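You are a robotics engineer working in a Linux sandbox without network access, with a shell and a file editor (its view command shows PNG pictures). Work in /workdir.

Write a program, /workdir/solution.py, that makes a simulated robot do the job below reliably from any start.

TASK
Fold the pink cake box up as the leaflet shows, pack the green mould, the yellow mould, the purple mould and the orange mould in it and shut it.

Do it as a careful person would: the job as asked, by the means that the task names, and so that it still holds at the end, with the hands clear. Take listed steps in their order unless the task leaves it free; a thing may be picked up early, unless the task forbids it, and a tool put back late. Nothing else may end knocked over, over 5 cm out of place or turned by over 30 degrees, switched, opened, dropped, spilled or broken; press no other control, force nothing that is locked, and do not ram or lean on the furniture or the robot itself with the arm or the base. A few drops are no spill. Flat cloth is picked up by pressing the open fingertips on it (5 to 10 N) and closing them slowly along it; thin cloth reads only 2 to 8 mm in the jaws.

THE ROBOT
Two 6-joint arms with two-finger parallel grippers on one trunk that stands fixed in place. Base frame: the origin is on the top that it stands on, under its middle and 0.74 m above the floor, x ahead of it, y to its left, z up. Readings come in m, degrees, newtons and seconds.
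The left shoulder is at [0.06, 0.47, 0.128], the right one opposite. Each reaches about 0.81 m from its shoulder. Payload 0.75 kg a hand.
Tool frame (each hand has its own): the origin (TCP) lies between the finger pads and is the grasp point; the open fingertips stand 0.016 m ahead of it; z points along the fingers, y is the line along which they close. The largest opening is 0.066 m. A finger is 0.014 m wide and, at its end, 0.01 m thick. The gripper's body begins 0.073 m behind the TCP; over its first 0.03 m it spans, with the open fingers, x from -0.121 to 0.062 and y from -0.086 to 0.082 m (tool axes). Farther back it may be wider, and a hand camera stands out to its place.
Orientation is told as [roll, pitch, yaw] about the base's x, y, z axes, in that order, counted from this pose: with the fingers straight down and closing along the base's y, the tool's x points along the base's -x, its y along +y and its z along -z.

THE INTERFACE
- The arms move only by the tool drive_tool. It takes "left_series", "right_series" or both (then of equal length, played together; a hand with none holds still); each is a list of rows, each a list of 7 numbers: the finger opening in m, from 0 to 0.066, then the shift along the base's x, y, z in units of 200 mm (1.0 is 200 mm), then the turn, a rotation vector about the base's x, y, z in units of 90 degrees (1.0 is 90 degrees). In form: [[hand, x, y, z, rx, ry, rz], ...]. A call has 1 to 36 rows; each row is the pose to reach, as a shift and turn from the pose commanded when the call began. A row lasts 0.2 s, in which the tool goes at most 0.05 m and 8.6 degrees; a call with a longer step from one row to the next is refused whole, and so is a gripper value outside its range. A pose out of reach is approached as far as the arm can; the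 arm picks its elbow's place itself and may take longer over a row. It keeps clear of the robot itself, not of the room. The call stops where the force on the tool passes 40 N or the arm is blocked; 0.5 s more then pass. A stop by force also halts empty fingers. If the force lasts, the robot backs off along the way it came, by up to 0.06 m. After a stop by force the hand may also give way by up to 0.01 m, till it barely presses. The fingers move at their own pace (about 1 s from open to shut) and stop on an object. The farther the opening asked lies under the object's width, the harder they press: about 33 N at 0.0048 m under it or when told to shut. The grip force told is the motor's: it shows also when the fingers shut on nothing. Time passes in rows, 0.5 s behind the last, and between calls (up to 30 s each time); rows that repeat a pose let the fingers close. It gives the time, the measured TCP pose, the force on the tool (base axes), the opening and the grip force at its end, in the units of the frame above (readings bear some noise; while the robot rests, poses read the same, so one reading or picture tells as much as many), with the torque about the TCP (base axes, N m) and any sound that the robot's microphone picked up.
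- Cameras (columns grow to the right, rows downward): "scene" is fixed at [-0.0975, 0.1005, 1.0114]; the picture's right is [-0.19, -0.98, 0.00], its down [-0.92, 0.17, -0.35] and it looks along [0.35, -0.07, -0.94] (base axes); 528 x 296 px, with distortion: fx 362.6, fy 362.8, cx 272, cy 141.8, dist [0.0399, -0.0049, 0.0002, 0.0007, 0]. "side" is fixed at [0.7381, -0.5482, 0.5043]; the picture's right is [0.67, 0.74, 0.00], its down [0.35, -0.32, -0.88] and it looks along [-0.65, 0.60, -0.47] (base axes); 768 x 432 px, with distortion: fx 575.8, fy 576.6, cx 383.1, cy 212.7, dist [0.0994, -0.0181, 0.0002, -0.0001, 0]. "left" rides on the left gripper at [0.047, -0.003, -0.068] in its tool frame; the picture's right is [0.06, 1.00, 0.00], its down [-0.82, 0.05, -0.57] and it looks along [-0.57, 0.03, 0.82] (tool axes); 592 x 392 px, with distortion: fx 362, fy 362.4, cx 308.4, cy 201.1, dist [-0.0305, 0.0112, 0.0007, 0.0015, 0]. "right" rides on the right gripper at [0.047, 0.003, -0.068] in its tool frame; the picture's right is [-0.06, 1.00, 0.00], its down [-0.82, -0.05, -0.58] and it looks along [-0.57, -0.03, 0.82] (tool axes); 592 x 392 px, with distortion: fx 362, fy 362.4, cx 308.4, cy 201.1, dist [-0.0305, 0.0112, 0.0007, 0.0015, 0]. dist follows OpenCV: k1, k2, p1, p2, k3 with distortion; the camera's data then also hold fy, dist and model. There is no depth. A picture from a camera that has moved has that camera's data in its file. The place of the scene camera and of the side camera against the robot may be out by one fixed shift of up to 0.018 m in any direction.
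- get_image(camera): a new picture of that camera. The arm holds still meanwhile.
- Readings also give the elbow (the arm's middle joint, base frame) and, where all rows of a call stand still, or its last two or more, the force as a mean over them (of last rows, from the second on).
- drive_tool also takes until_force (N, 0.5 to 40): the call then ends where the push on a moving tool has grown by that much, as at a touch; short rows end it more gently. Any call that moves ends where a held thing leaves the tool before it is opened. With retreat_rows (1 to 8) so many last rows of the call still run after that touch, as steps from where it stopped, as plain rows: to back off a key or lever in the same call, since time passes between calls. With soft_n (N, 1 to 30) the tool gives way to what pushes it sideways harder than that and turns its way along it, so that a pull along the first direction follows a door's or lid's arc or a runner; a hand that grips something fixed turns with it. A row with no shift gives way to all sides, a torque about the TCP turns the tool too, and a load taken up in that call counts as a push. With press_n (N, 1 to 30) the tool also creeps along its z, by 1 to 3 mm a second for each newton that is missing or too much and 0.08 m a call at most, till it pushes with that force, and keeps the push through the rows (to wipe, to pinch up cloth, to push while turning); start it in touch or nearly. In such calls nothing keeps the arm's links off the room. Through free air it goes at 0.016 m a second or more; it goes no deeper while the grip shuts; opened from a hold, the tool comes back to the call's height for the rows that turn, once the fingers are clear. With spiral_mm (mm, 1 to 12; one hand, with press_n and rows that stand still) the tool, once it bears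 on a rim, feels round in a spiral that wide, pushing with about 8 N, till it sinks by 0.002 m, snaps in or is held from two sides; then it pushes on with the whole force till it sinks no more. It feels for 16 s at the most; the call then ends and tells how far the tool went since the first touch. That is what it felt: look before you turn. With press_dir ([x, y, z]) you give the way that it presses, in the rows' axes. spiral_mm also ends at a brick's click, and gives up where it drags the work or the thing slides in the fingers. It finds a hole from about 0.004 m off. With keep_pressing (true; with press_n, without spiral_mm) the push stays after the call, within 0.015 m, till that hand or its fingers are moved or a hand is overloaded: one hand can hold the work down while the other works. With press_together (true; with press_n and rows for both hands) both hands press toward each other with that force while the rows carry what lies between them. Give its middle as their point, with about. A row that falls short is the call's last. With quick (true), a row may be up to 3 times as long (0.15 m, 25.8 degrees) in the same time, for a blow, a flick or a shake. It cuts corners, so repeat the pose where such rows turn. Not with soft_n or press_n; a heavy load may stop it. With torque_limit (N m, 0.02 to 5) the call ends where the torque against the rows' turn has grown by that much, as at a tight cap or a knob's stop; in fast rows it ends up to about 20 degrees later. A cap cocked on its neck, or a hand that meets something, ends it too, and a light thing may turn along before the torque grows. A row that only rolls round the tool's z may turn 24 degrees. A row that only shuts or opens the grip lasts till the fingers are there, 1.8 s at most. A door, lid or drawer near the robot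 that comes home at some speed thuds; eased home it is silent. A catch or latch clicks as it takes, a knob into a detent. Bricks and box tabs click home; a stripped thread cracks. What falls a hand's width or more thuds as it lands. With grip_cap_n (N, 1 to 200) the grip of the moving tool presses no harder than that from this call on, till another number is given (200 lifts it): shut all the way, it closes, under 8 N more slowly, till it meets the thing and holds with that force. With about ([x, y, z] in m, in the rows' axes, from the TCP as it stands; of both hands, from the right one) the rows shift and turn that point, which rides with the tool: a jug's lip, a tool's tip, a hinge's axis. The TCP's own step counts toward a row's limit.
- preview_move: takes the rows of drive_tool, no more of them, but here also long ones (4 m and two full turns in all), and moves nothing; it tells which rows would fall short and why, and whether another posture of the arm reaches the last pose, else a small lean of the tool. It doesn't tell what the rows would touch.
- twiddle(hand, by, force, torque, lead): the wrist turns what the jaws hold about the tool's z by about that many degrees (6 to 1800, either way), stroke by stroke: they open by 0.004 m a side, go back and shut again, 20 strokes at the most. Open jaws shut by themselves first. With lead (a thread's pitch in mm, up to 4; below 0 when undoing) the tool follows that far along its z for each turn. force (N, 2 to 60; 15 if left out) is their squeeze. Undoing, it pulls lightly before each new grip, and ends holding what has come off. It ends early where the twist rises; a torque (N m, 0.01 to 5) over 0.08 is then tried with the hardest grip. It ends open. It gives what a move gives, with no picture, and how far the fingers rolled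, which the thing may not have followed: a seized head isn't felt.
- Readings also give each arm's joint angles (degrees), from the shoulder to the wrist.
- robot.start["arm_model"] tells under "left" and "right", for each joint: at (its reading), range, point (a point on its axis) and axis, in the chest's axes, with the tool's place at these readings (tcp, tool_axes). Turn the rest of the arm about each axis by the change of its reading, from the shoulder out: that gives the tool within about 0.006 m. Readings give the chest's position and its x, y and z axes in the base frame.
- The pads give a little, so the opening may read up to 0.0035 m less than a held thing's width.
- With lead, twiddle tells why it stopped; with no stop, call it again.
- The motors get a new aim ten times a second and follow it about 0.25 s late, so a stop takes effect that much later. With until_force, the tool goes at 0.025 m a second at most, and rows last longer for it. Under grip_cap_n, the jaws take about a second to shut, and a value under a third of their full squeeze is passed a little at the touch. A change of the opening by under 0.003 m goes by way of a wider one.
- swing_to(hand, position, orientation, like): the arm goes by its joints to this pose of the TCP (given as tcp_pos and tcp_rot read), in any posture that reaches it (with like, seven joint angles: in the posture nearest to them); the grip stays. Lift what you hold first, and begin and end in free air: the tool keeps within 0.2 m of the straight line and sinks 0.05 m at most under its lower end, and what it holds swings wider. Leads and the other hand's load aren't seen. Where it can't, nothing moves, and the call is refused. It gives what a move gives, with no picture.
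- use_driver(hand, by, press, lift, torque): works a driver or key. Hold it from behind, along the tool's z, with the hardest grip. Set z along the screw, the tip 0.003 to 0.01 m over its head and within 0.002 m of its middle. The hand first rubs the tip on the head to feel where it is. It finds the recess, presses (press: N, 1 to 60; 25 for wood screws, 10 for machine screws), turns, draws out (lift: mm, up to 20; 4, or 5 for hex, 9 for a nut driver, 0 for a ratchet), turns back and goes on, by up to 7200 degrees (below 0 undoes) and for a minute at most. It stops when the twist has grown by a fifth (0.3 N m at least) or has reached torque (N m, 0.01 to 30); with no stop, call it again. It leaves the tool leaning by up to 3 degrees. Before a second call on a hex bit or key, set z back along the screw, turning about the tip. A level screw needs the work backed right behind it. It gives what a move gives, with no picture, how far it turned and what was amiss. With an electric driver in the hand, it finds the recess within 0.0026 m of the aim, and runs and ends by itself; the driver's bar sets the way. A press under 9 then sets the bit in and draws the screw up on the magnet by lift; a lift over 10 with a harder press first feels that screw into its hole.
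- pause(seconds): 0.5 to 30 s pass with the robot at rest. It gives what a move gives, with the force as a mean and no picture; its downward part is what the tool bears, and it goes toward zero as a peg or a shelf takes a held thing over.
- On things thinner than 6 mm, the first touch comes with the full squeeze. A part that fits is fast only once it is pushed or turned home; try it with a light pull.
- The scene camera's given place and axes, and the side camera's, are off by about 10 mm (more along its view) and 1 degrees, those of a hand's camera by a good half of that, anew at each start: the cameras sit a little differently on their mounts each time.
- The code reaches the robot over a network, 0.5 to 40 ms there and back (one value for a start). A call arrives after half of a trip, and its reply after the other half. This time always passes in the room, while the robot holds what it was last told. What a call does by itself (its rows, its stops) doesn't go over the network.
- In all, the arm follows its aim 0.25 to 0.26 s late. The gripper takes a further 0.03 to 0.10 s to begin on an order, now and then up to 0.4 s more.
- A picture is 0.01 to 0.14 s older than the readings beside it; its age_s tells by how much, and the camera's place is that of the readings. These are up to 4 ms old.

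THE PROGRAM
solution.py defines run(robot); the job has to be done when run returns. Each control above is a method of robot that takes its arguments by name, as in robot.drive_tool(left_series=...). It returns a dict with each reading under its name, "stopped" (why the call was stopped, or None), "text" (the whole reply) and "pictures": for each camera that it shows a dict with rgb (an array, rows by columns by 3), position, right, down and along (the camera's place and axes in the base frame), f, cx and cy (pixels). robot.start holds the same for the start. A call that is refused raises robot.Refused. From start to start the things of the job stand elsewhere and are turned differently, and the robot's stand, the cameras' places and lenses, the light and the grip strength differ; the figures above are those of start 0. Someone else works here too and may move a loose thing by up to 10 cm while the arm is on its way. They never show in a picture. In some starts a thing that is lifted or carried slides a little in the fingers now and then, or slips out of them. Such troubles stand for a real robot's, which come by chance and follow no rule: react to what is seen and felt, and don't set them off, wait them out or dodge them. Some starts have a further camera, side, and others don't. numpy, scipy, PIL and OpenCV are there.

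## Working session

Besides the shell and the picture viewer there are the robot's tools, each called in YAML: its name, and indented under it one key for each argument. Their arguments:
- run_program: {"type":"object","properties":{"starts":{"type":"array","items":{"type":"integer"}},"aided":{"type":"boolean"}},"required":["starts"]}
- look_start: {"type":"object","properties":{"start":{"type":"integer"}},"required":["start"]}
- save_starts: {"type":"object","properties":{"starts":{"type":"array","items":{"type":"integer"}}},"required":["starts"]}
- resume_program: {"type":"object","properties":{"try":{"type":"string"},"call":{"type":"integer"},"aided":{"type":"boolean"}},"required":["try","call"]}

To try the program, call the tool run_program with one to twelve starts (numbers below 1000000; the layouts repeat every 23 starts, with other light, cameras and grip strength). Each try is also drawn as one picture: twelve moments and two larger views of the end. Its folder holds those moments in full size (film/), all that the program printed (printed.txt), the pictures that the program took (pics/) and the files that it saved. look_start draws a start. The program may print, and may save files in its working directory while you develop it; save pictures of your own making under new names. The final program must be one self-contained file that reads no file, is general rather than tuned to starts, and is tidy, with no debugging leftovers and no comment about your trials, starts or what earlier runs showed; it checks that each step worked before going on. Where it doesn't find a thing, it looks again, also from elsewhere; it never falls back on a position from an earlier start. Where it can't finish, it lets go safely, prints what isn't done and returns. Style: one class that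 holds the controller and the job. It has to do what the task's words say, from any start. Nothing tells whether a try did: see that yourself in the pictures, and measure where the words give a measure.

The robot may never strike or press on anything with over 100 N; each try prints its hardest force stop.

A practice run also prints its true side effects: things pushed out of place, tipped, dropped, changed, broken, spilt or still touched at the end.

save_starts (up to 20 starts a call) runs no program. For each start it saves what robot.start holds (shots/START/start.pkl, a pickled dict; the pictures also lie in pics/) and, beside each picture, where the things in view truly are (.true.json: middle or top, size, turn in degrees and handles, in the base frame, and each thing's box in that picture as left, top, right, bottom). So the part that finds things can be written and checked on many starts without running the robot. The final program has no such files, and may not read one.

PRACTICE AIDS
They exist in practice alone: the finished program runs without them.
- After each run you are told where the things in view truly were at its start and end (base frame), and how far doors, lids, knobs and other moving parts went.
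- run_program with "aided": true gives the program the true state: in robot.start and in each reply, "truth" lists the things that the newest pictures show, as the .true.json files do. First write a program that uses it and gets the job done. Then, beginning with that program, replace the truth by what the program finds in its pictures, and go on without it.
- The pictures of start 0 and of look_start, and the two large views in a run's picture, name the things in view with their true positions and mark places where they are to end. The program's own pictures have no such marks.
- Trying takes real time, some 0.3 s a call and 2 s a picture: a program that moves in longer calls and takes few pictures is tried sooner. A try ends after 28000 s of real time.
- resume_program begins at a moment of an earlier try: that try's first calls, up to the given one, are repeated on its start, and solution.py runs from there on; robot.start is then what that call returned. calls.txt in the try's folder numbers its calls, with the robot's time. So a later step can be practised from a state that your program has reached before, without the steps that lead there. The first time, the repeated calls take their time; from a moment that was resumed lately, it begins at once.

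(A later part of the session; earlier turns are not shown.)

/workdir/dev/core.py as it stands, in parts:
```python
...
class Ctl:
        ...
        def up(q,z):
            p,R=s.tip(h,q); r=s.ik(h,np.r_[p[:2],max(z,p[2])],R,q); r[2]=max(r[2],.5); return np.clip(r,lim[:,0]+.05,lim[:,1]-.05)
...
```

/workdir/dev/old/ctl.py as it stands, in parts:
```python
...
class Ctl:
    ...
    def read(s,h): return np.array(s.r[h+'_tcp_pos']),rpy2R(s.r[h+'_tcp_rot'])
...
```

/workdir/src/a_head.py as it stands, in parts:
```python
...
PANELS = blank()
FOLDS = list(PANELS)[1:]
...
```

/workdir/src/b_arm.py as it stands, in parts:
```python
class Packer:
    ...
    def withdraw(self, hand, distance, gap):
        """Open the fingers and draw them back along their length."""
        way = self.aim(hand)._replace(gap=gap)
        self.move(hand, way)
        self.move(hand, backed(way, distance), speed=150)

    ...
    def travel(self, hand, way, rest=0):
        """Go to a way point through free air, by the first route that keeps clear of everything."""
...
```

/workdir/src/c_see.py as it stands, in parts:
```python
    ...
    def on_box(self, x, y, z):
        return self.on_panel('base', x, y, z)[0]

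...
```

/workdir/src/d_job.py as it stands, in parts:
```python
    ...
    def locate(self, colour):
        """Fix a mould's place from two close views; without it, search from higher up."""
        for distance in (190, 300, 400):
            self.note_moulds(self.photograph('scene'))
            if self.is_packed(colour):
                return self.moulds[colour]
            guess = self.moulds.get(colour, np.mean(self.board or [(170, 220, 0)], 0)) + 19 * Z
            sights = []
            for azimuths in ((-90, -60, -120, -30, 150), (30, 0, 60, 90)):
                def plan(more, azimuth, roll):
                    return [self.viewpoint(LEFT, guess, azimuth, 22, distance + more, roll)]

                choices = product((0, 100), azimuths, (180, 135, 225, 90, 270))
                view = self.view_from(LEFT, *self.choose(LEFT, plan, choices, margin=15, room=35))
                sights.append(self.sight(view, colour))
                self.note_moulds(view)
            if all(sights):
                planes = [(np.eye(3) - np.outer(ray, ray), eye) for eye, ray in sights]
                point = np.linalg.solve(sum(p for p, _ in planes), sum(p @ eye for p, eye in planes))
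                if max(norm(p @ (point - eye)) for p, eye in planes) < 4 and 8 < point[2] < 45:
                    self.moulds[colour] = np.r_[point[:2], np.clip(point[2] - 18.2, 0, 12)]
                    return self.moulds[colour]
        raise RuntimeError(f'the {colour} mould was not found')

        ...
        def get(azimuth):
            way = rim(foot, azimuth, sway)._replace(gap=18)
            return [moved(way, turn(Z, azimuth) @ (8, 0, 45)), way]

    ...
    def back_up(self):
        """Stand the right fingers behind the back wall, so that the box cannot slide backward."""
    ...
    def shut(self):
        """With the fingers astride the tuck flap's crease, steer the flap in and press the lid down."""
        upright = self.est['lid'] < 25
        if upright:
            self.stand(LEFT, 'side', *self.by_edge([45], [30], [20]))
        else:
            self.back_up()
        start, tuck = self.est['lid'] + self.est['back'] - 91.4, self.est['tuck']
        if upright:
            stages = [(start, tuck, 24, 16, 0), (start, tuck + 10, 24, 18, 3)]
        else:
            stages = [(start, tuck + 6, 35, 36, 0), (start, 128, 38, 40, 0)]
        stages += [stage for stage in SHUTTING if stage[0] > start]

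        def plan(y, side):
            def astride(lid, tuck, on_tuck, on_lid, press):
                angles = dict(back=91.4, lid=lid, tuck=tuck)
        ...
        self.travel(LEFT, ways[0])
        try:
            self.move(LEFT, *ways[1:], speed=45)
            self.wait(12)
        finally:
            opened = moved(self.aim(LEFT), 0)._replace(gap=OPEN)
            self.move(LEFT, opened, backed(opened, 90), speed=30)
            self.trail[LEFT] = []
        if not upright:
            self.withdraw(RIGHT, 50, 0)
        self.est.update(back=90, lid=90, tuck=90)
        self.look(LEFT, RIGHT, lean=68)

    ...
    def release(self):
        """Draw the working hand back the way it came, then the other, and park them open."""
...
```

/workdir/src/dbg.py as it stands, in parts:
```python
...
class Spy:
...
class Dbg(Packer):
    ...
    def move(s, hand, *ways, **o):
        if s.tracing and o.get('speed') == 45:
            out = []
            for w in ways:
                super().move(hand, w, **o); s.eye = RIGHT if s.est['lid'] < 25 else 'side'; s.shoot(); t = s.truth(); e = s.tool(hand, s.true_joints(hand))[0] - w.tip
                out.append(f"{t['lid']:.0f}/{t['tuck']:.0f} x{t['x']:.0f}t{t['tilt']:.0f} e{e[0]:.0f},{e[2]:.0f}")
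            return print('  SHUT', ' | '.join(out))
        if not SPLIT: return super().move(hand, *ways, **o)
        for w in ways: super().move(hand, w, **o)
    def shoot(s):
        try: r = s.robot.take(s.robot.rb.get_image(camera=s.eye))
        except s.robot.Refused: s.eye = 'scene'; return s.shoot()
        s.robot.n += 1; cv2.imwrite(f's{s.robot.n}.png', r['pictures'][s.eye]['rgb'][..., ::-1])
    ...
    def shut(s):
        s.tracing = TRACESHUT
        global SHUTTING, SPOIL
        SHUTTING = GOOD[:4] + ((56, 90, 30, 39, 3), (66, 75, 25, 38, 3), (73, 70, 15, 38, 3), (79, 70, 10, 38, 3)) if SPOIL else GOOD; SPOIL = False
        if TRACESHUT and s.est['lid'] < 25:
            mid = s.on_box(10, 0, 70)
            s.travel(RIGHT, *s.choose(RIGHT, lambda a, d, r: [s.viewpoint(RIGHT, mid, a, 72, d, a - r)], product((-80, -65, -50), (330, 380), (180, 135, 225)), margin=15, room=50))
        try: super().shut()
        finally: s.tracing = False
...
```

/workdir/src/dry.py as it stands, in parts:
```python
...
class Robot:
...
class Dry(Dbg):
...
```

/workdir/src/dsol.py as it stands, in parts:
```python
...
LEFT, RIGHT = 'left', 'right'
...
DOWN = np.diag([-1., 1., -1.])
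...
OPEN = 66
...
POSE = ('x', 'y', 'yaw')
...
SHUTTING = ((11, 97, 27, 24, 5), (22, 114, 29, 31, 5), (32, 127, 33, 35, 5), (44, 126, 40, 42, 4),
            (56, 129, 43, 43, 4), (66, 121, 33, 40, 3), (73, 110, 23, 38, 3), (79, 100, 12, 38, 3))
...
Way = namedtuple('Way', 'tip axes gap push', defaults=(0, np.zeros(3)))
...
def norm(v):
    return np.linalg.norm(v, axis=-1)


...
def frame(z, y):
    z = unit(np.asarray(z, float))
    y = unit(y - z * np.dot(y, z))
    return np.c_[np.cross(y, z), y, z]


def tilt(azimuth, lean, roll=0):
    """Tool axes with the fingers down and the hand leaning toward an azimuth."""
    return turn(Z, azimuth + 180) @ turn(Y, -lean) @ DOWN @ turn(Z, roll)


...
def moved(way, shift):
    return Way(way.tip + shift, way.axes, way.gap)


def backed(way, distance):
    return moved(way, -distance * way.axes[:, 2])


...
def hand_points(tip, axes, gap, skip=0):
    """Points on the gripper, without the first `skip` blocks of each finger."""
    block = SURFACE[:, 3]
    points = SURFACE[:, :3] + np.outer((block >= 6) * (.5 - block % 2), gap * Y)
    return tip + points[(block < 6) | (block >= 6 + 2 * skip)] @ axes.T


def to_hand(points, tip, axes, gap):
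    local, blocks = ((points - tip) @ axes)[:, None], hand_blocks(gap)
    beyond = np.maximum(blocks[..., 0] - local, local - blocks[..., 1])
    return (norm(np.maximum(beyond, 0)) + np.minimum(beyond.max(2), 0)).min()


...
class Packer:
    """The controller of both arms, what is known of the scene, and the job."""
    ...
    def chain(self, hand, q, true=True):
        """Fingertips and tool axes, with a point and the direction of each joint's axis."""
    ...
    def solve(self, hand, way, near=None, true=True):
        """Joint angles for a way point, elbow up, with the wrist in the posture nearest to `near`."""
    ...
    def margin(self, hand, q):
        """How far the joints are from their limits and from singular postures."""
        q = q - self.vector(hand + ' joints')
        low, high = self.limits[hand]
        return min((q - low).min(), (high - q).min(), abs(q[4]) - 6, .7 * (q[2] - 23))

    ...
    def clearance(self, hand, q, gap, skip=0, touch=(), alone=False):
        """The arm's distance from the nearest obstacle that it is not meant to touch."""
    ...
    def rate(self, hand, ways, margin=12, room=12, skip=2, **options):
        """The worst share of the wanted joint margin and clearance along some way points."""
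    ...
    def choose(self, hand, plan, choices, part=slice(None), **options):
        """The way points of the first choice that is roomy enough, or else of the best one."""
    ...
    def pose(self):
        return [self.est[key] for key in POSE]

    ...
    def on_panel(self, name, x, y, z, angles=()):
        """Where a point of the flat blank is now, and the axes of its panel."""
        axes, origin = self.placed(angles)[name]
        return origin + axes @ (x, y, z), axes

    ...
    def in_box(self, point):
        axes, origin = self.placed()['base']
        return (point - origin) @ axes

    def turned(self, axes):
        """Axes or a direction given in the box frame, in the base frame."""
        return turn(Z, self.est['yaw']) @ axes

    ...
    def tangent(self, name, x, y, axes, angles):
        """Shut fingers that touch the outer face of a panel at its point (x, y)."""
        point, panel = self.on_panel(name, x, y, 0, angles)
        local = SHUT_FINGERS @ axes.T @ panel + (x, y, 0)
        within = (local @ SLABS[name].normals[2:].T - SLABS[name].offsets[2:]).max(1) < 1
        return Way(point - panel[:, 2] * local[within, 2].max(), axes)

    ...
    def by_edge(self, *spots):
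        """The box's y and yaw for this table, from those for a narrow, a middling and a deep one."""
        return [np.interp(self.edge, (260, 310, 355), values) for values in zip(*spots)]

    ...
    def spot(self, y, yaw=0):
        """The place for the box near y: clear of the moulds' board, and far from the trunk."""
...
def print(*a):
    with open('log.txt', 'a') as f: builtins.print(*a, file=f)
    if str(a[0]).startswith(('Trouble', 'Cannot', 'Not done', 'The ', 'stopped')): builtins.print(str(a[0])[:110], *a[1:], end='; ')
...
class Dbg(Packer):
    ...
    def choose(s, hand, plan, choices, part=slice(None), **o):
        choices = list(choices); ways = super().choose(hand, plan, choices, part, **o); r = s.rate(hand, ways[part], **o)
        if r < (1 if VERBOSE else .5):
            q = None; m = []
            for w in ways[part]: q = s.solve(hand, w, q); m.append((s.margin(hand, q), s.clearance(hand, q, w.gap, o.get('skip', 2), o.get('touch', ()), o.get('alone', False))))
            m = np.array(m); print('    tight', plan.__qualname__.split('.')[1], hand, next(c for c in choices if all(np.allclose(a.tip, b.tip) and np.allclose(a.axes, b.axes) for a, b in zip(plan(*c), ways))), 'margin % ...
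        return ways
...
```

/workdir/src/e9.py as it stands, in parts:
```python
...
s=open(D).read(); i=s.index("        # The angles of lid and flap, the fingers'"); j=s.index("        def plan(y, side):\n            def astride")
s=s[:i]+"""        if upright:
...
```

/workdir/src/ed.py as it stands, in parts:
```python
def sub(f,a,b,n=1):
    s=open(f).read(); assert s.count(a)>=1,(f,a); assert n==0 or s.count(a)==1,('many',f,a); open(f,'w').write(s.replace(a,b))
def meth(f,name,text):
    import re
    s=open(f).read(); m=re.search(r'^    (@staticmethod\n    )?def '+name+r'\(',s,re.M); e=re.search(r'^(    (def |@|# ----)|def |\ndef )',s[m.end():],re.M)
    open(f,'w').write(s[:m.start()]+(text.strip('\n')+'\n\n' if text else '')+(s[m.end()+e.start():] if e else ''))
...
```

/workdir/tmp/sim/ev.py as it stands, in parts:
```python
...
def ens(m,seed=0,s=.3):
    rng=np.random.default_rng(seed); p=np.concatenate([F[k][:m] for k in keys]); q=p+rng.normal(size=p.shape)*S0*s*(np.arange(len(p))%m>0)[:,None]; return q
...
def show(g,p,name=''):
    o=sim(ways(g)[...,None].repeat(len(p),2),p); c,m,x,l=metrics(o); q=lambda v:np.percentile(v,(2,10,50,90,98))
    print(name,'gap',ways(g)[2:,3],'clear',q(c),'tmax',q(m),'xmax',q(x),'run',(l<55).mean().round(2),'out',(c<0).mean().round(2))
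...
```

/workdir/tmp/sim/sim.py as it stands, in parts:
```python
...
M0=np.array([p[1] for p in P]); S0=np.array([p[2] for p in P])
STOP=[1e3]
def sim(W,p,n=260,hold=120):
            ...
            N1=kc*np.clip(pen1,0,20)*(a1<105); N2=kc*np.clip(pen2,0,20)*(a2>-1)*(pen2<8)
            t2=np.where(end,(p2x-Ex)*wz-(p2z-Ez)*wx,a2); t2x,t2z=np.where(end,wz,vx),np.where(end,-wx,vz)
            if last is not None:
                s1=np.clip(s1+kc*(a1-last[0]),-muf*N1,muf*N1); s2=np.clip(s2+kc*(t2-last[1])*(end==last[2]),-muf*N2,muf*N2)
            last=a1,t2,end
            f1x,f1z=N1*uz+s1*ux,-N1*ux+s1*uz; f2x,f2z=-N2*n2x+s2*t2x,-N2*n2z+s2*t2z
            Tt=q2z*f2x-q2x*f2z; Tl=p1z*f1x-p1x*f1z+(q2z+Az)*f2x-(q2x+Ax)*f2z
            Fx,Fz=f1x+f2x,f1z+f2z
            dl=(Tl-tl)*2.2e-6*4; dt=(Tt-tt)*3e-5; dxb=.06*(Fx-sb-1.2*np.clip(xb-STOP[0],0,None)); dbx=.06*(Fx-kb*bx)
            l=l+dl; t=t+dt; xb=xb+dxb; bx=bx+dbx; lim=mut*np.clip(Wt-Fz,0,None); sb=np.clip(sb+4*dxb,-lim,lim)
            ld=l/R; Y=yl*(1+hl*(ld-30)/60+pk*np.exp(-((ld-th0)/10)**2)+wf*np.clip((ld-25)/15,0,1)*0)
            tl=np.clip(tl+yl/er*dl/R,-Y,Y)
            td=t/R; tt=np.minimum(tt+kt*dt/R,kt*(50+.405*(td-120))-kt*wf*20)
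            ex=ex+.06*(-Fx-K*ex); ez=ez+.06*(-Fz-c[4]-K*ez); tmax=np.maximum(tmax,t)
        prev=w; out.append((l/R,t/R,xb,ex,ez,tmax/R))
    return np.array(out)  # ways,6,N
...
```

```bash
cd /workdir/src; export OMP_NUM_THREADS=1; cat > t31.py <<'E'
import pickle,glob,sys
import dsol; from dsol import *
import builtins; P=builtins.print
def load(f):
    d=pickle.load(open(f,'rb')); s=Packer.__new__(Packer); s.__dict__.update(d); return s
def leftways(s,y,side):
    start,tuck=0,69
    stages=[(start,tuck,24,16,0),(start,tuck+10,24,18,3)]+list(SHUTTING)
    def astride(lid, tuck, on_tuck, on_lid, press):
        angles = dict(back=91.4, lid=lid, tuck=tuck)
        a, b = (s.on_panel(name, x, y, 0, angles)[0] for name, x in (('tuck', -215 - on_tuck), ('lid', on_lid - 215)))
        return Way((a + b) / 2, frame(np.cross(s.turned(Y), a - b), side * (a - b)), norm(a - b), -press * Z)
    def on_top(lid, press):
        point = s.on_panel('lid', -178, y, 0, dict(back=91.4, lid=lid))[0]
        return Way(point + s.turned(33 * X), s.turned(frame(-Z, side * X)), OPEN, -press * Z)
    ways=[*starmap(astride, stages), on_top(83, 5)]
    return [moved(backed(ways[0], 15), 25 * Z), *ways, on_top(89, 6)]
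for n in (56,12,9):
    f=sorted(glob.glob(f'/workdir/runs/077_start{n}/at_lid_shut_*.pkl'))[0]; s=load(f)
    s.est.update(zip(POSE,(*s.spot(s.by_edge([45],[30],[20])[0])[:2],0))); s.joints[RIGHT]=s.solve(RIGHT,Way(np.array([330,-400,200]),DOWN))
    P(n,s.pose(),s.edge)
    for y,side in product((30,50,10),(1,-1)):
        ws=leftways(s,y,side); P('  left',y,side,round(s.rate(LEFT,ws,touch=('lid','tuck')),2))
    ws=s.choose(LEFT,partial(leftways,s),product((30,50),(1,-1)),touch=('lid','tuck')); yl=s.in_box(ws[-1].tip)[1]
    P('  left way', yl, [ (s.in_box(w.tip).round().tolist(), round(w.gap)) for w in ws[6:]], ws[-1].axes.round(1).tolist())
    for az,lean,roll in product((-45,-60,-75),(45,55,65),(0,90,180,270)):
        w=s.tangent('front',80,yl-10,s.turned(tilt(az,lean,roll)),{}); wb=backed(moved(w,s.turned(8*X)),35)
        s.joints[LEFT]=s.solve(LEFT,Way(np.array([330,400,200]),DOWN))
        q=s.solve(RIGHT,w); m=min(s.margin(RIGHT,q),s.margin(RIGHT,s.solve(RIGHT,wb))); c=s.clearance(RIGHT,q,0,2,touch=('front',))
        if m<8 or c<3: continue
        s.joints[RIGHT]=q; s.gap[RIGHT]=0; ql=None; cs=[]
        for x in ws:
            ql=s.solve(LEFT,x,ql); tip,axes,_,_=s.chain(RIGHT,q); cs.append(to_hand(hand_points(x.tip,x.axes,x.gap),tip,axes,0))
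        P('   ',az,lean,roll,'margin',round(m),'room',round(c),np.round(cs)[5:].tolist())
E
python3 t31.py
```

```text
56 [np.float64(270.0), np.float64(20.0), 0] 356.3650001116937
  left 30 1 1.95
  left 30 -1 -3.52
  left 50 1 1.33
  left 50 -1 -3.72
  left 10 1 1.54
  left 10 -1 -3.3
  left way 29.999999999999993 [([10.0, 30.0, 97.0], 40), ([15.0, 30.0, 82.0], 40), ([23.0, 30.0, 75.0], 39), ([29.0, 30.0, 70.0], 39), ([32.0, 30.0, 67.0], 40), ([47.0, 30.0, 66.0], 66), ([48.0, 30.0, 59.0], 66)] [[0.0, 1.0, 0.0], [1.0, 0.0, 0.0], [0.0, 0.0, -1.0]]
    -45 45 0 margin 19 room 16 [-10.0, -21.0, -21.0, -21.0, -19.0, -20.0, -20.0, -22.0]
    -45 45 90 margin 19 room 33 [13.0, -7.0, -16.0, -15.0, -16.0, -15.0, -15.0, -14.0]
    -45 45 180 margin 19 room 16 [36.0, 6.0, -9.0, -12.0, -10.0, -10.0, -8.0, -8.0]
    -45 55 0 margin 17 room 9 [4.0, -12.0, -19.0, -21.0, -17.0, -19.0, -21.0, -17.0]
    -45 55 90 margin 17 room 28 [32.0, 6.0, -10.0, -9.0, -11.0, -9.0, -8.0, -8.0]
    -45 55 180 margin 17 room 9 [50.0, 20.0, -3.0, -4.0, -3.0, -2.0, -2.0, -4.0]
    -45 55 270 margin 13 room 6 [32.0, 6.0, -10.0, -9.0, -11.0, -9.0, -8.0, -8.0]
    -45 65 0 margin 13 room 8 [23.0, 3.0, -10.0, -11.0, -7.0, -1.0, -3.0, 0.0]
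    -45 65 90 margin 13 room 25 [52.0, 16.0, 2.0, -1.0, 1.0, 5.0, 2.0, 5.0]
    -45 65 180 margin 13 room 8 [65.0, 36.0, 11.0, 6.0, 8.0, 13.0, 6.0, 5.0]
    -45 65 270 margin 13 room 5 [52.0, 16.0, 2.0, -1.0, 1.0, 5.0, 2.0, 5.0]
    -60 45 0 margin 28 room 18 [-9.0, -20.0, -22.0, -21.0, -19.0, -18.0, -19.0, -22.0]
    -60 45 90 margin 28 room 31 [10.0, -8.0, -16.0, -15.0, -15.0, -16.0, -13.0, -16.0]
    -60 45 180 margin 28 room 18 [33.0, 3.0, -7.0, -7.0, -7.0, -8.0, -7.0, -9.0]
    -60 55 0 margin 26 room 3 [6.0, -13.0, -15.0, -14.0, -16.0, -12.0, -15.0, -14.0]
    -60 55 90 margin 26 room 19 [25.0, 6.0, -5.0, -5.0, -5.0, -9.0, -2.0, -8.0]
    -60 55 180 margin 26 room 3 [45.0, 17.0, -1.0, 3.0, 1.0, -2.0, 0.0, -1.0]
    -60 65 90 margin 23 room 8 [45.0, 25.0, -2.0, -7.0, -3.0, 6.0, 8.0, 4.0]
    -75 45 0 margin 34 room 19 [-8.0, -19.0, -19.0, -24.0, -23.0, -20.0, -17.0, -19.0]
    -75 45 90 margin 34 room 14 [8.0, -8.0, -19.0, -22.0, -18.0, -16.0, -12.0, -16.0]
    -75 45 180 margin 34 room 6 [29.0, 0.0, -19.0, -24.0, -20.0, -8.0, -7.0, -7.0]
    -75 55 0 margin 33 room 5 [3.0, -13.0, -12.0, -12.0, -12.0, -12.0, -14.0, -11.0]
    -75 55 90 margin 33 room 7 [20.0, 5.0, -2.0, -3.0, -2.0, -5.0, 1.0, -5.0]
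12 [np.float64(200.81091103012477), np.float64(44.15672669096257), 0] 262.81091103012477
  left 30 1 1.74
  left 30 -1 -3.73
  left 50 1 1.21
  left 50 -1 -3.9
  left 10 1 0.35
  left 10 -1 -3.55
  left way 29.999999999999986 [([10.0, 30.0, 97.0], 40), ([15.0, 30.0, 82.0], 40), ([23.0, 30.0, 75.0], 39), ([29.0, 30.0, 70.0], 39), ([32.0, 30.0, 67.0], 40), ([47.0, 30.0, 66.0], 66), ([48.0, 30.0, 59.0], 66)] [[0.0, 1.0, 0.0], [1.0, 0.0, 0.0], [0.0, 0.0, -1.0]]
    -45 45 0 margin 25 room 16 [-10.0, -21.0, -21.0, -21.0, -19.0, -19.0, -21.0, -22.0]
    -45 45 90 margin 25 room 34 [13.0, -7.0, -16.0, -16.0, -16.0, -15.0, -15.0, -14.0]
    -45 45 180 margin 25 room 16 [35.0, 5.0, -8.0, -12.0, -10.0, -9.0, -8.0, -9.0]
    -45 55 0 margin 23 room 10 [4.0, -12.0, -19.0, -21.0, -17.0, -19.0, -21.0, -17.0]
    -45 55 90 margin 23 room 27 [31.0, 6.0, -10.0, -9.0, -11.0, -10.0, -8.0, -9.0]
    -45 55 180 margin 23 room 10 [49.0, 19.0, -3.0, -4.0, -3.0, -3.0, -2.0, -4.0]
    -45 55 270 margin 13 room 6 [31.0, 6.0, -10.0, -9.0, -11.0, -10.0, -8.0, -9.0]
    -45 65 0 margin 20 room 8 [23.0, 2.0, -10.0, -11.0, -7.0, -1.0, -3.0, -0.0]
    -45 65 90 margin 20 room 26 [52.0, 16.0, 2.0, -1.0, 1.0, 6.0, 2.0, 4.0]
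    -45 65 180 margin 20 room 8 [65.0, 35.0, 11.0, 6.0, 8.0, 12.0, 6.0, 5.0]
    -45 65 270 margin 20 room 5 [52.0, 16.0, 2.0, -1.0, 1.0, 6.0, 2.0, 4.0]
    -60 45 0 margin 32 room 18 [-9.0, -20.0, -22.0, -20.0, -20.0, -19.0, -19.0, -22.0]
    -60 45 90 margin 33 room 31 [9.0, -9.0, -16.0, -15.0, -15.0, -16.0, -13.0, -16.0]
    -60 45 180 margin 32 room 18 [32.0, 2.0, -8.0, -7.0, -6.0, -8.0, -7.0, -9.0]
    -60 55 0 margin 31 room 3 [5.0, -13.0, -14.0, -14.0, -16.0, -12.0, -14.0, -14.0]
    -60 55 90 margin 31 room 19 [24.0, 5.0, -5.0, -5.0, -5.0, -9.0, -2.0, -8.0]
    -60 55 180 margin 31 room 3 [45.0, 16.0, -0.0, 3.0, 1.0, -2.0, 0.0, -0.0]
    -60 65 90 margin 28 room 8 [45.0, 24.0, -3.0, -7.0, -3.0, 5.0, 8.0, 4.0]
    -75 45 0 margin 33 room 18 [-8.0, -20.0, -20.0, -24.0, -22.0, -21.0, -17.0, -19.0]
    -75 45 90 margin 33 room 14 [8.0, -8.0, -19.0, -22.0, -18.0, -16.0, -12.0, -16.0]
    -75 45 180 margin 33 room 18 [29.0, -0.0, -20.0, -24.0, -20.0, -8.0, -7.0, -8.0]
    -75 55 0 margin 35 room 5 [2.0, -13.0, -12.0, -12.0, -12.0, -12.0, -14.0, -11.0]
    -75 55 90 margin 35 room 8 [19.0, 5.0, -2.0, -3.0, -2.0, -5.0, 1.0, -5.0]
    -75 55 180 margin 35 room 5 [39.0, 14.0, 5.0, 1.0, 4.0, 2.0, 6.0, 2.0]
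    -75 65 90 margin 34 room 7 [39.0, 24.0, -3.0, -7.0, -3.0, -0.0, 2.0, -1.0]
9 [np.float64(270.0), np.float64(20.0), 0] 412.03870781608083
  left 30 1 1.95
  left 30 -1 -3.68
  left 50 1 1.13
  left 50 -1 -3.88
  left 10 1 1.54
  left 10 -1 -3.46
  left way 29.999999999999993 [([10.0, 30.0, 97.0], 40), ([15.0, 30.0, 82.0], 40), ([23.0, 30.0, 75.0], 39), ([29.0, 30.0, 70.0], 39), ([32.0, 30.0, 67.0], 40), ([47.0, 30.0, 66.0], 66), ([48.0, 30.0, 59.0], 66)] [[0.0, 1.0, 0.0], [1.0, 0.0, 0.0], [0.0, 0.0, -1.0]]
    -45 45 0 margin 19 room 15 [-10.0, -21.0, -21.0, -21.0, -19.0, -20.0, -21.0, -22.0]
    -45 45 90 margin 19 room 29 [13.0, -7.0, -16.0, -16.0, -16.0, -15.0, -15.0, -14.0]
    -45 45 180 margin 19 room 15 [35.0, 5.0, -8.0, -12.0, -10.0, -9.0, -8.0, -9.0]
    -45 55 0 margin 16 room 10 [4.0, -12.0, -19.0, -21.0, -17.0, -19.0, -21.0, -17.0]
    -45 55 90 margin 16 room 8 [31.0, 6.0, -10.0, -9.0, -11.0, -10.0, -8.0, -9.0]
    -45 55 180 margin 16 room 4 [49.0, 19.0, -3.0, -4.0, -3.0, -3.0, -2.0, -4.0]
    -45 55 270 margin 11 room 6 [31.0, 6.0, -10.0, -9.0, -11.0, -10.0, -8.0, -9.0]
    -60 45 0 margin 27 room 18 [-9.0, -20.0, -22.0, -20.0, -20.0, -19.0, -19.0, -22.0]
    -60 45 90 margin 28 room 29 [9.0, -9.0, -16.0, -15.0, -15.0, -16.0, -13.0, -16.0]
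    -60 45 180 margin 27 room 7 [33.0, 2.0, -8.0, -7.0, -7.0, -8.0, -7.0, -9.0]
    -60 55 0 margin 26 room 4 [5.0, -13.0, -14.0, -14.0, -16.0, -12.0, -14.0, -14.0]
    -60 55 90 margin 26 room 8 [25.0, 5.0, -5.0, -5.0, -5.0, -9.0, -2.0, -8.0]
    -75 45 0 margin 34 room 18 [-8.0, -20.0, -20.0, -24.0, -22.0, -21.0, -17.0, -19.0]
    -75 45 90 margin 34 room 13 [8.0, -8.0, -19.0, -22.0, -18.0, -16.0, -12.0, -16.0]
    -75 45 180 margin 34 room 7 [29.0, -0.0, -20.0, -24.0, -20.0, -8.0, -7.0, -8.0]
    -75 55 0 margin 33 room 6 [2.0, -13.0, -12.0, -12.0, -12.0, -12.0, -14.0, -11.0]
    -75 55 90 margin 33 room 8 [19.0, 5.0, -2.0, -3.0, -2.0, -5.0, 1.0, -5.0]
```

```bash
cd /workdir/tmp/sim; export OMP_NUM_THREADS=1; sed -i 's/^STOP=\[1e3\]/STOP=[1e3,99]/; s/dxb=.06\*(Fx-sb-1.2\*np.clip(xb-STOP\[0\],0,None));/dxb=.06*(Fx-sb-1.2*(len(out)<=STOP[1])*np.clip(xb-STOP[0],0,None));/' sim.py; cat > ev2.py <<'E'
from ev import *
import sim as S
G=[(0,70,24,16,0),(0,80,24,18,3),(11, 97, 27, 24, 5), (22, 114, 29, 31, 5), (32, 127, 33, 35, 5), (44, 126, 40, 42, 4),(56, 129, 43, 43, 4), (66, 121, 33, 40, 3), (73, 110, 23, 38, 3), (79, 100, 12, 38, 3)]
p=ens(24,s=.6); print(len(p))
for st,u in ((1e3,99),(3,3),(3,4),(3,5),(3,6),(3,99),(0,4),(0,5),(6,4),(6,5)):
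    S.STOP[:]=st,u; show(G,p,f'stop {st} until {G[min(u,9)][0]}')
E
time python3 ev2.py | sed 's/gap \[[^]]*\]//'
```

```text
528
stop 1000.0 until 79  clear [ 4. 13. 17. 35. 51.] tmax [121. 125. 129. 135. 142.] xmax [ 0.  1.  2. 62. 66.] run 0.11 out 0.01
stop 3 until 22  clear [ 4. 13. 17. 31. 51.] tmax [121. 125. 129. 135. 141.] xmax [ 0.  1.  2. 51. 66.] run 0.1 out 0.01
stop 3 until 32  clear [ 4. 13. 17. 23. 50.] tmax [121. 125. 129. 134. 137.] xmax [ 0.  1.  2.  9. 65.] run 0.09 out 0.01
stop 3 until 44  clear [ 4. 13. 17. 20. 30.] tmax [121. 125. 129. 132. 135.] xmax [ 0.  1.  2.  5. 48.] run 0.02 out 0.01
stop 3 until 56  clear [ 4. 13. 17. 20. 22.] tmax [121. 125. 129. 132. 134.] xmax [0. 1. 2. 5. 8.] run 0.01 out 0.01
stop 3 until 79  clear [ 4. 13. 17. 20. 22.] tmax [121. 125. 129. 132. 134.] xmax [0. 1. 2. 4. 5.] run 0.0 out 0.01
stop 0 until 32  clear [ 4. 12. 16. 20. 48.] tmax [119. 124. 127. 132. 136.] xmax [ 0.  0.  1.  4. 65.] run 0.06 out 0.01
stop 0 until 44  clear [ 4. 12. 16. 19. 21.] tmax [119. 124. 127. 130. 133.] xmax [0. 0. 1. 3. 5.] run 0.01 out 0.01
stop 6 until 32  clear [ 4. 13. 17. 31. 51.] tmax [121. 125. 129. 135. 138.] xmax [ 0.  1.  2. 62. 66.] run 0.1 out 0.01
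stop 6 until 44  clear [ 4. 13. 17. 22. 47.] tmax [121. 125. 129. 134. 137.] xmax [ 0.  1.  2.  8. 64.] run 0.07 out 0.01
real	0m18.063s
user	0m18.018s
sys	0m0.041s
```

```bash
cd /workdir/src; export OMP_NUM_THREADS=1; python3 - <<'E'
s=open('t31.py').read()
s=s.replace("for y,side in product((30,50,10),(1,-1)):","for y,side in ():")
s=s.replace("P('  left way'","0 and P('  left way'")
s=s.replace("for az,lean,roll in product((-45,-60,-75),(45,55,65),(0,90,180,270)):","for ys,az,lean,roll in product((-20,-35,-50),(-45,-60,-75),(45,52,60),(90,135,180)):")
s=s.replace("'front',80,yl-10,","'front',84,ys,").replace("if m<8 or c<3: continue","if m<12 or c<8: continue")
s=s.replace("P('   ',az,lean,roll,","min(cs)>12 and P('   ',ys,az,lean,roll,").replace("np.round(cs)[5:].tolist()","np.round(cs)[5:].astype(int).tolist()")
open('t32.py','w').write(s)
E
python3 t32.py
```

```text
56 [np.float64(270.0), np.float64(20.0), 0] 356.3650001116937
    -20 -45 60 135 margin 21 room 23 [69, 30, 16, 14, 17, 21, 24, 24]
    -20 -45 60 180 margin 21 room 25 [77, 51, 19, 14, 19, 31, 35, 29]
    -20 -60 60 135 margin 30 room 9 [77, 44, 25, 19, 24, 26, 30, 23]
    -35 -45 52 135 margin 26 room 18 [62, 31, 14, 13, 15, 18, 21, 16]
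    -35 -45 60 135 margin 23 room 17 [76, 43, 23, 21, 23, 31, 35, 29]
    -35 -45 60 180 margin 23 room 27 [86, 60, 20, 14, 19, 31, 35, 29]
    -50 -45 52 135 margin 28 room 9 [71, 44, 19, 13, 18, 25, 28, 23]
    -50 -45 60 135 margin 25 room 10 [84, 57, 31, 25, 30, 37, 42, 36]
    -50 -45 60 180 margin 24 room 23 [96, 60, 19, 14, 19, 31, 35, 29]
    -50 -60 60 180 margin 32 room 14 [91, 54, 17, 13, 17, 26, 30, 24]
12 [np.float64(200.81091103012477), np.float64(44.15672669096257), 0] 262.81091103012477
    -20 -45 60 135 margin 28 room 22 [69, 30, 16, 14, 17, 21, 24, 24]
    -20 -45 60 180 margin 27 room 24 [76, 50, 19, 13, 18, 30, 35, 29]
    -20 -60 60 135 margin 35 room 13 [76, 44, 25, 19, 24, 26, 30, 23]
    -35 -45 52 135 margin 32 room 18 [62, 31, 14, 13, 15, 18, 21, 16]
    -35 -45 60 135 margin 29 room 17 [75, 43, 23, 21, 23, 30, 35, 29]
    -35 -45 60 180 margin 29 room 27 [86, 60, 19, 14, 19, 30, 35, 29]
    -50 -45 52 135 margin 34 room 10 [70, 44, 18, 12, 18, 25, 28, 23]
    -50 -45 60 135 margin 31 room 11 [84, 57, 30, 25, 30, 37, 41, 35]
    -50 -45 60 180 margin 31 room 24 [96, 60, 19, 14, 18, 30, 34, 29]
    -50 -60 60 180 margin 38 room 14 [90, 54, 17, 13, 17, 25, 30, 23]
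9 [np.float64(270.0), np.float64(20.0), 0] 412.03870781608083
    -20 -45 60 135 margin 21 room 9 [69, 30, 16, 14, 17, 21, 24, 24]
    -20 -60 60 135 margin 29 room 9 [76, 44, 25, 19, 24, 26, 30, 23]
    -35 -45 52 135 margin 26 room 17 [62, 31, 14, 13, 15, 18, 21, 16]
    -35 -45 60 135 margin 23 room 9 [76, 43, 23, 21, 23, 30, 35, 29]
    -50 -45 52 135 margin 28 room 10 [70, 44, 19, 13, 18, 25, 28, 23]
    -50 -45 60 135 margin 24 room 9 [84, 57, 30, 25, 30, 37, 41, 35]
```

```bash
cd /workdir/runs; for f in 07[0-7]_*/log.txt 06*_*/log.txt; do awk -v f=$f '/^[a-z].* #[0-9]+$/{step=$1} /STOP.*(force|blocked)/{print f, step, substr($0,1,170)}' $f; done | head -30; grep -h "  mould" 07[3-7]_*/log.txt | sed 's/.*err//' | tr -d '[]' | python3 -c "
import sys,numpy as np
a=np.array([list(map(float,l.split())) for l in sys.stdin]); print(len(a),a.mean(0).round(1),a.std(0).round(1),np.percentile(a,(1,5,95,99),axis=0).round(1))"
```

```text
071_start12/log.txt side_flap-_raised     STOP #183 stopped in row 16 (right hand): the force on the tool passed its limit
071_start2/log.txt wing+_folded     STOP #361 stopped in row 3 (left hand): the force on the tool passed its limit a
071_start8/log.txt back_wall_folded     STOP #88 stopped in row 18 (right hand): the force on the tool passed its limit
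071_start9/log.txt green_mould_packed     STOP #272 stopped in row 3 (left hand): the force on the tool passed its limit a
073_start1/log.txt purple_mould_packed     STOP #420 stopped in row 3 (left hand): the force on the tool passed its limit at 42 N (the readings [array([-2.,  4.,  5.]), array([-1.,  0., -0.])]
073_start9/log.txt yellow_mould_packed     STOP #315 stopped in row 5 (left hand): the force on the tool passed its limit at 43 N (the readings [array([  8., -10.,   5.]), array([-6., -5., -5.])]
073_start9/log.txt yellow_mould_packed     STOP #320 stopped in row 1 (left hand): the force on the tool passed its limit at 40 N (the readings [array([ 6., -9.,  5.]), array([-4., -3., -3.])]
073_start9/log.txt yellow_mould_packed     STOP #392 stopped in row 8 (left hand): the force on the tool passed its limit at 40 N (the readings [array([  7., -10.,   4.]), array([-3., -1., -2.])]
074_start20/log.txt side_flap+_raised     STOP #155 stopped in row 17 (left hand): the force on the tool passed its limit at 40 N (the reading [array([ 5., -6.,  6.]), array([-1., -4.,  3.])]
075_start14/log.txt side_flap-_raised     STOP #186 stopped in row 17 (right hand): the force on the tool passed its limit at 40 N (the readin [array([1., 2., 3.]), array([-1., -3.,  0.])]
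076_start20/log.txt lid_shut     STOP #450 stopped in row 2 (left hand): the force on the tool passed its limit at 44 N (the readings [array([-3.,  3.,  1.]), array([-6., -7., -5.])]
063_start0/log.txt side_wall-_locked     STOP #198 stopped in row 9 (right hand): the force on the tool passed its limit 
063_start0/log.txt side_wall-_locked     STOP #224 stopped in row 2 (right hand): the force on the tool passed its limit 
063_start4/log.txt side_wall-_locked     STOP #201 stopped in row 8 (right hand): the force on the tool passed its limit 
063_start9/log.txt side_wall-_locked     STOP #204 stopped in row 8 (right hand): the force on the tool passed its limit 
063_start9/log.txt side_wall-_locked     STOP #227 stopped in row 8 (right hand): the force on the tool passed its limit 
221 [ 0.8 -1.   0.1] [4.7 1.8 1.2] [[-10.6  -5.1  -2.8]
 [ -9.5  -4.2  -1.9]
 [  6.1   1.6   1.6]
 [ 10.7   2.1   4.1]]
```

```bash
cd /workdir/runs; grep -a -h "Trouble" 07[0-8]_*/log.txt 078_*/printed.txt | sed 's/(left hand).*//; s/(right hand).*//; s/row [0-9]*/row N/; s/green\|yellow\|purple\|orange/X/g' | sort | uniq -c | sort -rn | head -30; grep -a -l "thud" 0[5-7]*/log.txt | tr '\n' ' '; for f in 077_*/log.txt; do echo -n "$f "; grep -a "  mould" $f | sed 's/.*err//' | tr '\n' ' '; echo; done
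```

```text
     13 Trouble with getting the X mould packed: the X mould is no longer where it was
     11 Trouble with getting the X mould packed: the X mould was not found
      5 Trouble with letting go: row N steps farther than a row can; nothing moved
      4 Trouble with getting the wing+ folded: the left arm has no room
      4 Trouble with getting the X mould packed: stopped in row N 
      4 Trouble on the way to the X mould packed: the X mould is not in the left hand
      2 Trouble with going on: the box was not recognised
      1 Trouble with letting go: stopped in row N 
      1 Trouble with getting the side flap- raised: stopped in row N 
      1 Trouble with getting the side flap+ raised: stopped in row N 
      1 Trouble with getting the lid shut: stopped in row N 
      1 Trouble with getting the back wall folded: the wall is not in the left hand
      1 Trouble with getting the back wall folded: the front wall is not in the left hand
      1 Trouble with getting the X mould packed: the X mould is not in the left hand
      1 Trouble on the way to the wing+ folded: stopped in row N 
      1 Trouble on the way to the side flap- raised: stopped in row N 
      1 Trouble on the way to the lid shut: the box was not recognised
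      1 Trouble on the way to the back wall folded: the front wall is not in the left hand
      1 Trouble on the way to the back wall folded: stopped in row N 
      1 Trouble on the way to the X mould packed: the X mould was not found
071_start10/log.txt 071_start12/log.txt 071_start8/log.txt 076_start20/log.txt 077_start0/log.txt  [ 0.3 -1.1 -0.3]  [ 0.7 -0.8 -1.4]  [ 0.4 -0.9  0.3]  [-0.  -1.1 -0.2]  [ 0.8 -1.1  1. ] 
077_start12/log.txt  [ 1.7 -2.2  1.5]  [ 1.2 -2.6  0.9]  [ 1.2 -2.5  1. ]  [ 1.5 -2.8  1.1] 
077_start2/log.txt  [3.3 0.7 1.1]  [ 2.6  0.7 -0.4]  [3.5 0.8 1.6]  [4.3 0.8 1. ] 
077_start50/log.txt  [ 0.6 -1.  -0.1]  [-0.6 -1.4 -1.1]  [ 0.3 -2.4  0.1]  [-0.7 -2.8 -0.1] 
077_start53/log.txt  [ 1.5 -2.1  0.8]  [ 2.3 -2.   1.2]  [ 1.5 -2.8  0.8]  [ 2.2 -2.6  1.4] 
077_start56/log.txt  [-3.7 -0.1  0. ]  [-3.7 -0.1  0.2]  [-3.8 -0.2 -0.9]  [-4.  -0.2  0.2] 
077_start59/log.txt  [ 3.6 -3.2  1.2]  [ 3.3 -2.4  0.4]  [ 2.6 -3.9  0.9]  [ 2.  -3.3 -0.9]  [ 3.1 -4.4  0.8] 
077_start61/log.txt  [-11.    0.3  -1.8]  [-9.5  0.4 -2.2]  [-10.7   2.7  -1.9]  [-9.9  1.5 -3.2] 
077_start62/log.txt  [-1.3 -1.1 -2.2]  [-0.3 -0.5 -1.2]  [-1.3 -0.3 -1. ]  [-1.6 -0.6 -1.1] 
077_start63/log.txt  [ 2.6 -0.4  0.5]  [ 2.7 -0.7 -0.2]  [ 3.1 -0.5  1.3]  [ 2.9 -0.8  0.5]  [ 3.  -0.8  0.8] 
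077_start67/log.txt  [ 8.  -2.4  0.1]  [ 8.2 -2.7 -0.9]  [ 8.1 -1.4 -0.4]  [ 9.5 -2.7 -0.1] 
077_start9/log.txt  [ 4.9  1.3 -0.2]  [ 5.2  1.2 -0.2]  [ 5.4  0.3 -0.1]  [ 4.8  1.3 -1.1] 
```

```bash
cd /workdir/runs; grep -a -c "Trouble" 07[0-7]_*/log.txt | grep -v ":0" | tr '\n' ' '; echo; grep -a -l "steps farther" 07*/log.txt; grep -a -l "was not found" 07*/log.txt; grep -a -l "mould is not in the left" 07*/log.txt; grep -a -B4 -A6 "mould is not in the left" 07[2-7]*/log.txt | cut -c1-190 | head -40
```

```text
071_start0/log.txt:2 071_start10/log.txt:1 071_start12/log.txt:1 071_start2/log.txt:1 071_start6/log.txt:3 071_start8/log.txt:1 071_start9/log.txt:1 073_start1/log.txt:4 073_start10/log.txt:1 073_start12/log.txt:2 073_start13/log.txt:1 073_start15/log.txt:1 073_start16/log.txt:2 073_start17/log.txt:1 073_start4/log.txt:1 073_start6/log.txt:2 073_start8/log.txt:1 073_start9/log.txt:10 074_start12/log.txt:4 074_start20/log.txt:1 075_start14/log.txt:2 075_start3/log.txt:2 075_start9/log.txt:1 076_start20/log.txt:2 077_start0/log.txt:1 077_start59/log.txt:1 077_start63/log.txt:1 
073_start9/log.txt
071_start6/log.txt
073_start10/log.txt
073_start12/log.txt
073_start13/log.txt
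073_start15/log.txt
073_start16/log.txt
073_start17/log.txt
073_start4/log.txt
073_start6/log.txt
073_start8/log.txt
073_start9/log.txt
071_start0/log.txt
071_start6/log.txt
071_start9/log.txt
073_start6/log.txt
073_start6/log.txt-    tight locate left (-90, 180) margin -8@0 room 21@0
073_start6/log.txt-  mould [249.   43.5   2.8] err [-6.  -0.5  0.3]
073_start6/log.txt-    tight pack left (0,) margin 31@1 room 0@1
073_start6/log.txt-    above 0.938628663768607
073_start6/log.txt:Trouble with getting the purple mould packed: the purple mould is not in the left hand
073_start6/log.txt-  look29 0.86 t1029 (257 23 -0) err[-6.3  1.4  0.6] front=88 top+=80[88] i+=100[92] fe-=96[89] wing-=4[0]
073_start6/log.txt-orange_mould_packed #409
073_start6/log.txt-  mould [162.8 231.2   9.5] err [-6.2  0.2 -0. ]
073_start6/log.txt-    above 0.6300704219322919
073_start6/log.txt-  look30 0.81 t1074 (263 22 -1) err[-3.2 -1.4  0.6] top+=80[88] i+=100[92] fe-=96[89] be-=83[89] i-=101[94]
073_start6/log.txt-tuck_flap_folded #426
```

```bash
cd /workdir/src; export OMP_NUM_THREADS=1; mkdir -p ../tmp/bak078; cp a_head.py b_arm.py c_see.py d_job.py dbg.py ../tmp/bak078/; python3 - <<'E'
from ed import *
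meth(D,'back_up','''
    def prop(self, wall, x, y, tilts):
        """Stand the right fingers by a wall's point (x, y), so that the box cannot slide that way."""
        out = self.turned(PANELS[wall].out)

        def plan(*angles):
            way = self.tangent(wall, x, y, self.turned(tilt(*angles)), {})
            return [backed(moved(way, 8 * out), 35), moved(way, 2 * out)]

        ways = self.choose(RIGHT, plan, tilts, touch=(wall, 'lid'))
        self.travel(RIGHT, ways[0])
        self.move(RIGHT, ways[1], speed=50)
''')
sub(D,"""[45], [30], [20]))
        else:
            self.back_up()
""","""[45], [30], [20]))
            self.prop('front', 84, -35, ((-45, 56, 135), (-45, 52, 135)))
        else:
            self.prop('back', -72, 10, ((-135, 35, 180), (-135, 25, 180), (-120, 15, 180)))
""")
sub(D,"""        if not upright:
            self.withdraw(RIGHT, 50, 0)
""","""        self.withdraw(RIGHT, 50, 0)
""")
sub(D,"""            guess = self.moulds.get(colour, np.mean(self.board or [(170, 220, 0)], 0)) + 19 * Z
""","""            beside = np.mean(self.board or [self.on_box(-100, 200, 0)], 0)
            guess = self.moulds.get(colour, beside) + 19 * Z
""")
sub(D,"without it, search from higher up.","without it, search beside the box from higher up.")
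sub('dbg.py',"""s.eye = RIGHT if s.est['lid'] < 25 else 'side'; s.shoot(); t""","""s.eye = 'side'; s.shoot(); s.eye = RIGHT; s.shoot(); t""")
sub('dbg.py',"""        if TRACESHUT and s.est['lid'] < 25:""","""        if False:""")
sub('dbg.py',"""f"{t['lid']:.0f}/{t['tuck']:.0f} x{t['x']:.0f}t{t['tilt']:.0f} e{e[0]:.0f},{e[2]:.0f}\"""","""f"{t['lid']:.0f}/{t['tuck']:.0f} x{t['x']:.0f}y{t['yaw']:.0f} e{e[0]:.0f},{e[2]:.0f}\"""")
E
sh mk.sh "def run(robot): globals().update(VERBOSE=True, TRACESHUT=True); go(robot)"; cat > t33.py <<'E'
import sys; sys.argv=sys.argv[:1]+['-v']
exec(open('dry.py').read().split('import builtins\nfor n')[0])
import builtins,glob
dsol.print=builtins.print
for n in (56,12,9,61,67,2):
    d=pickle.load(open(sorted(glob.glob(f'/workdir/runs/077_start{n}/at_lid_shut_*.pkl'))[0],'rb'))
    rb=Robot(n%23); s=Dry(Spy(rb)); s.no=n%23
    for k in('edge','moulds','board','holder','grip','joints','gap','push'): setattr(s,k,d[k])
    s.est.update({k:d['est'][k] for k in (*POSE,*FOLDS)}); s.seen=dict(s.est); print('==',n,round(s.edge)); t=rb.t
    s.shut(); s.release(); print(round(rb.t-t))
E
time python3 t33.py
```

```text
    tight shut left (50, 1) margin 37@0 room 8@0
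real	0m42.416s
user	0m42.238s
sys	0m0.352s
```

```bash
cd /workdir/src; tail -14 log.txt; sed -n '/def prop/,/# ---- The job/p' d_job.py
```

```text
== 3
847 s 384 calls, cpu 181
== 56 356
60
== 12 263
68
== 9 412
60
== 61 356
60
== 67 364
61
== 2 360
60
    def prop(self, wall, x, y, tilts):
        """Stand the right fingers by a wall's point (x, y), so that the box cannot slide that way."""
        out = self.turned(PANELS[wall].out)

        def plan(*angles):
            way = self.tangent(wall, x, y, self.turned(tilt(*angles)), {})
            return [backed(moved(way, 8 * out), 35), moved(way, 2 * out)]

        ways = self.choose(RIGHT, plan, tilts, touch=(wall, 'lid'))
        self.travel(RIGHT, ways[0])
        self.move(RIGHT, ways[1], speed=50)

    def shut(self):
        """With the fingers astride the tuck flap's crease, steer the flap in and press the lid down."""
        upright = self.est['lid'] < 25
        if upright:
            self.stand(LEFT, 'side', *self.by_edge([45], [30], [20]))
            self.prop('front', 84, -35, ((-45, 56, 135), (-45, 52, 135)))
        else:
            self.prop('back', -72, 10, ((-135, 35, 180), (-135, 25, 180), (-120, 15, 180)))
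        start, tuck = self.est['lid'] + self.est['back'] - 91.4, self.est['tuck']
        if upright:
            stages = [(start, tuck, 24, 16, 0), (start, tuck + 10, 24, 18, 3)]
        else:
            stages = [(start, tuck + 6, 35, 36, 0), (start, 128, 38, 40, 0)]
        stages += [stage for stage in SHUTTING if stage[0] > start]

        def plan(y, side):
            def astride(lid, tuck, on_tuck, on_lid, press):
                angles = dict(back=91.4, lid=lid, tuck=tuck)
                a, b = (self.on_panel(name, x, y, 0, angles)[0]
                        for name, x in (('tuck', -215 - on_tuck), ('lid', on_lid - 215)))
                return Way((a + b) / 2, frame(np.cross(self.turned(Y), a - b), side * (a - b)), norm(a - b),
                           -press * Z)

            def on_top(lid, press):
                point = self.on_panel('lid', -178, y, 0, dict(back=91.4, lid=lid))[0]
                return Way(point + self.turned(33 * X), self.turned(frame(-Z, side * X)), OPEN, -press * Z)

            ways = [on_top(start, 0)] if start > 68 else [*starmap(astride, stages), on_top(83, 5)]
            return [moved(backed(ways[0], 15), 25 * Z), *ways, on_top(89, 6)]

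        ways = self.choose(LEFT, plan, product((30, 50), (1, -1)), touch=('lid', 'tuck'))
        self.travel(LEFT, ways[0])
        try:
            self.move(LEFT, *ways[1:], speed=45)
            self.wait(12)
        finally:
            opened = moved(self.aim(LEFT), 0)._replace(gap=OPEN)
            self.move(LEFT, opened, backed(opened, 90), speed=30)
            self.trail[LEFT] = []
        self.withdraw(RIGHT, 50, 0)
        self.est.update(back=90, lid=90, tuck=90)
        self.look(LEFT, RIGHT, lean=68)

    # ---- The job
```

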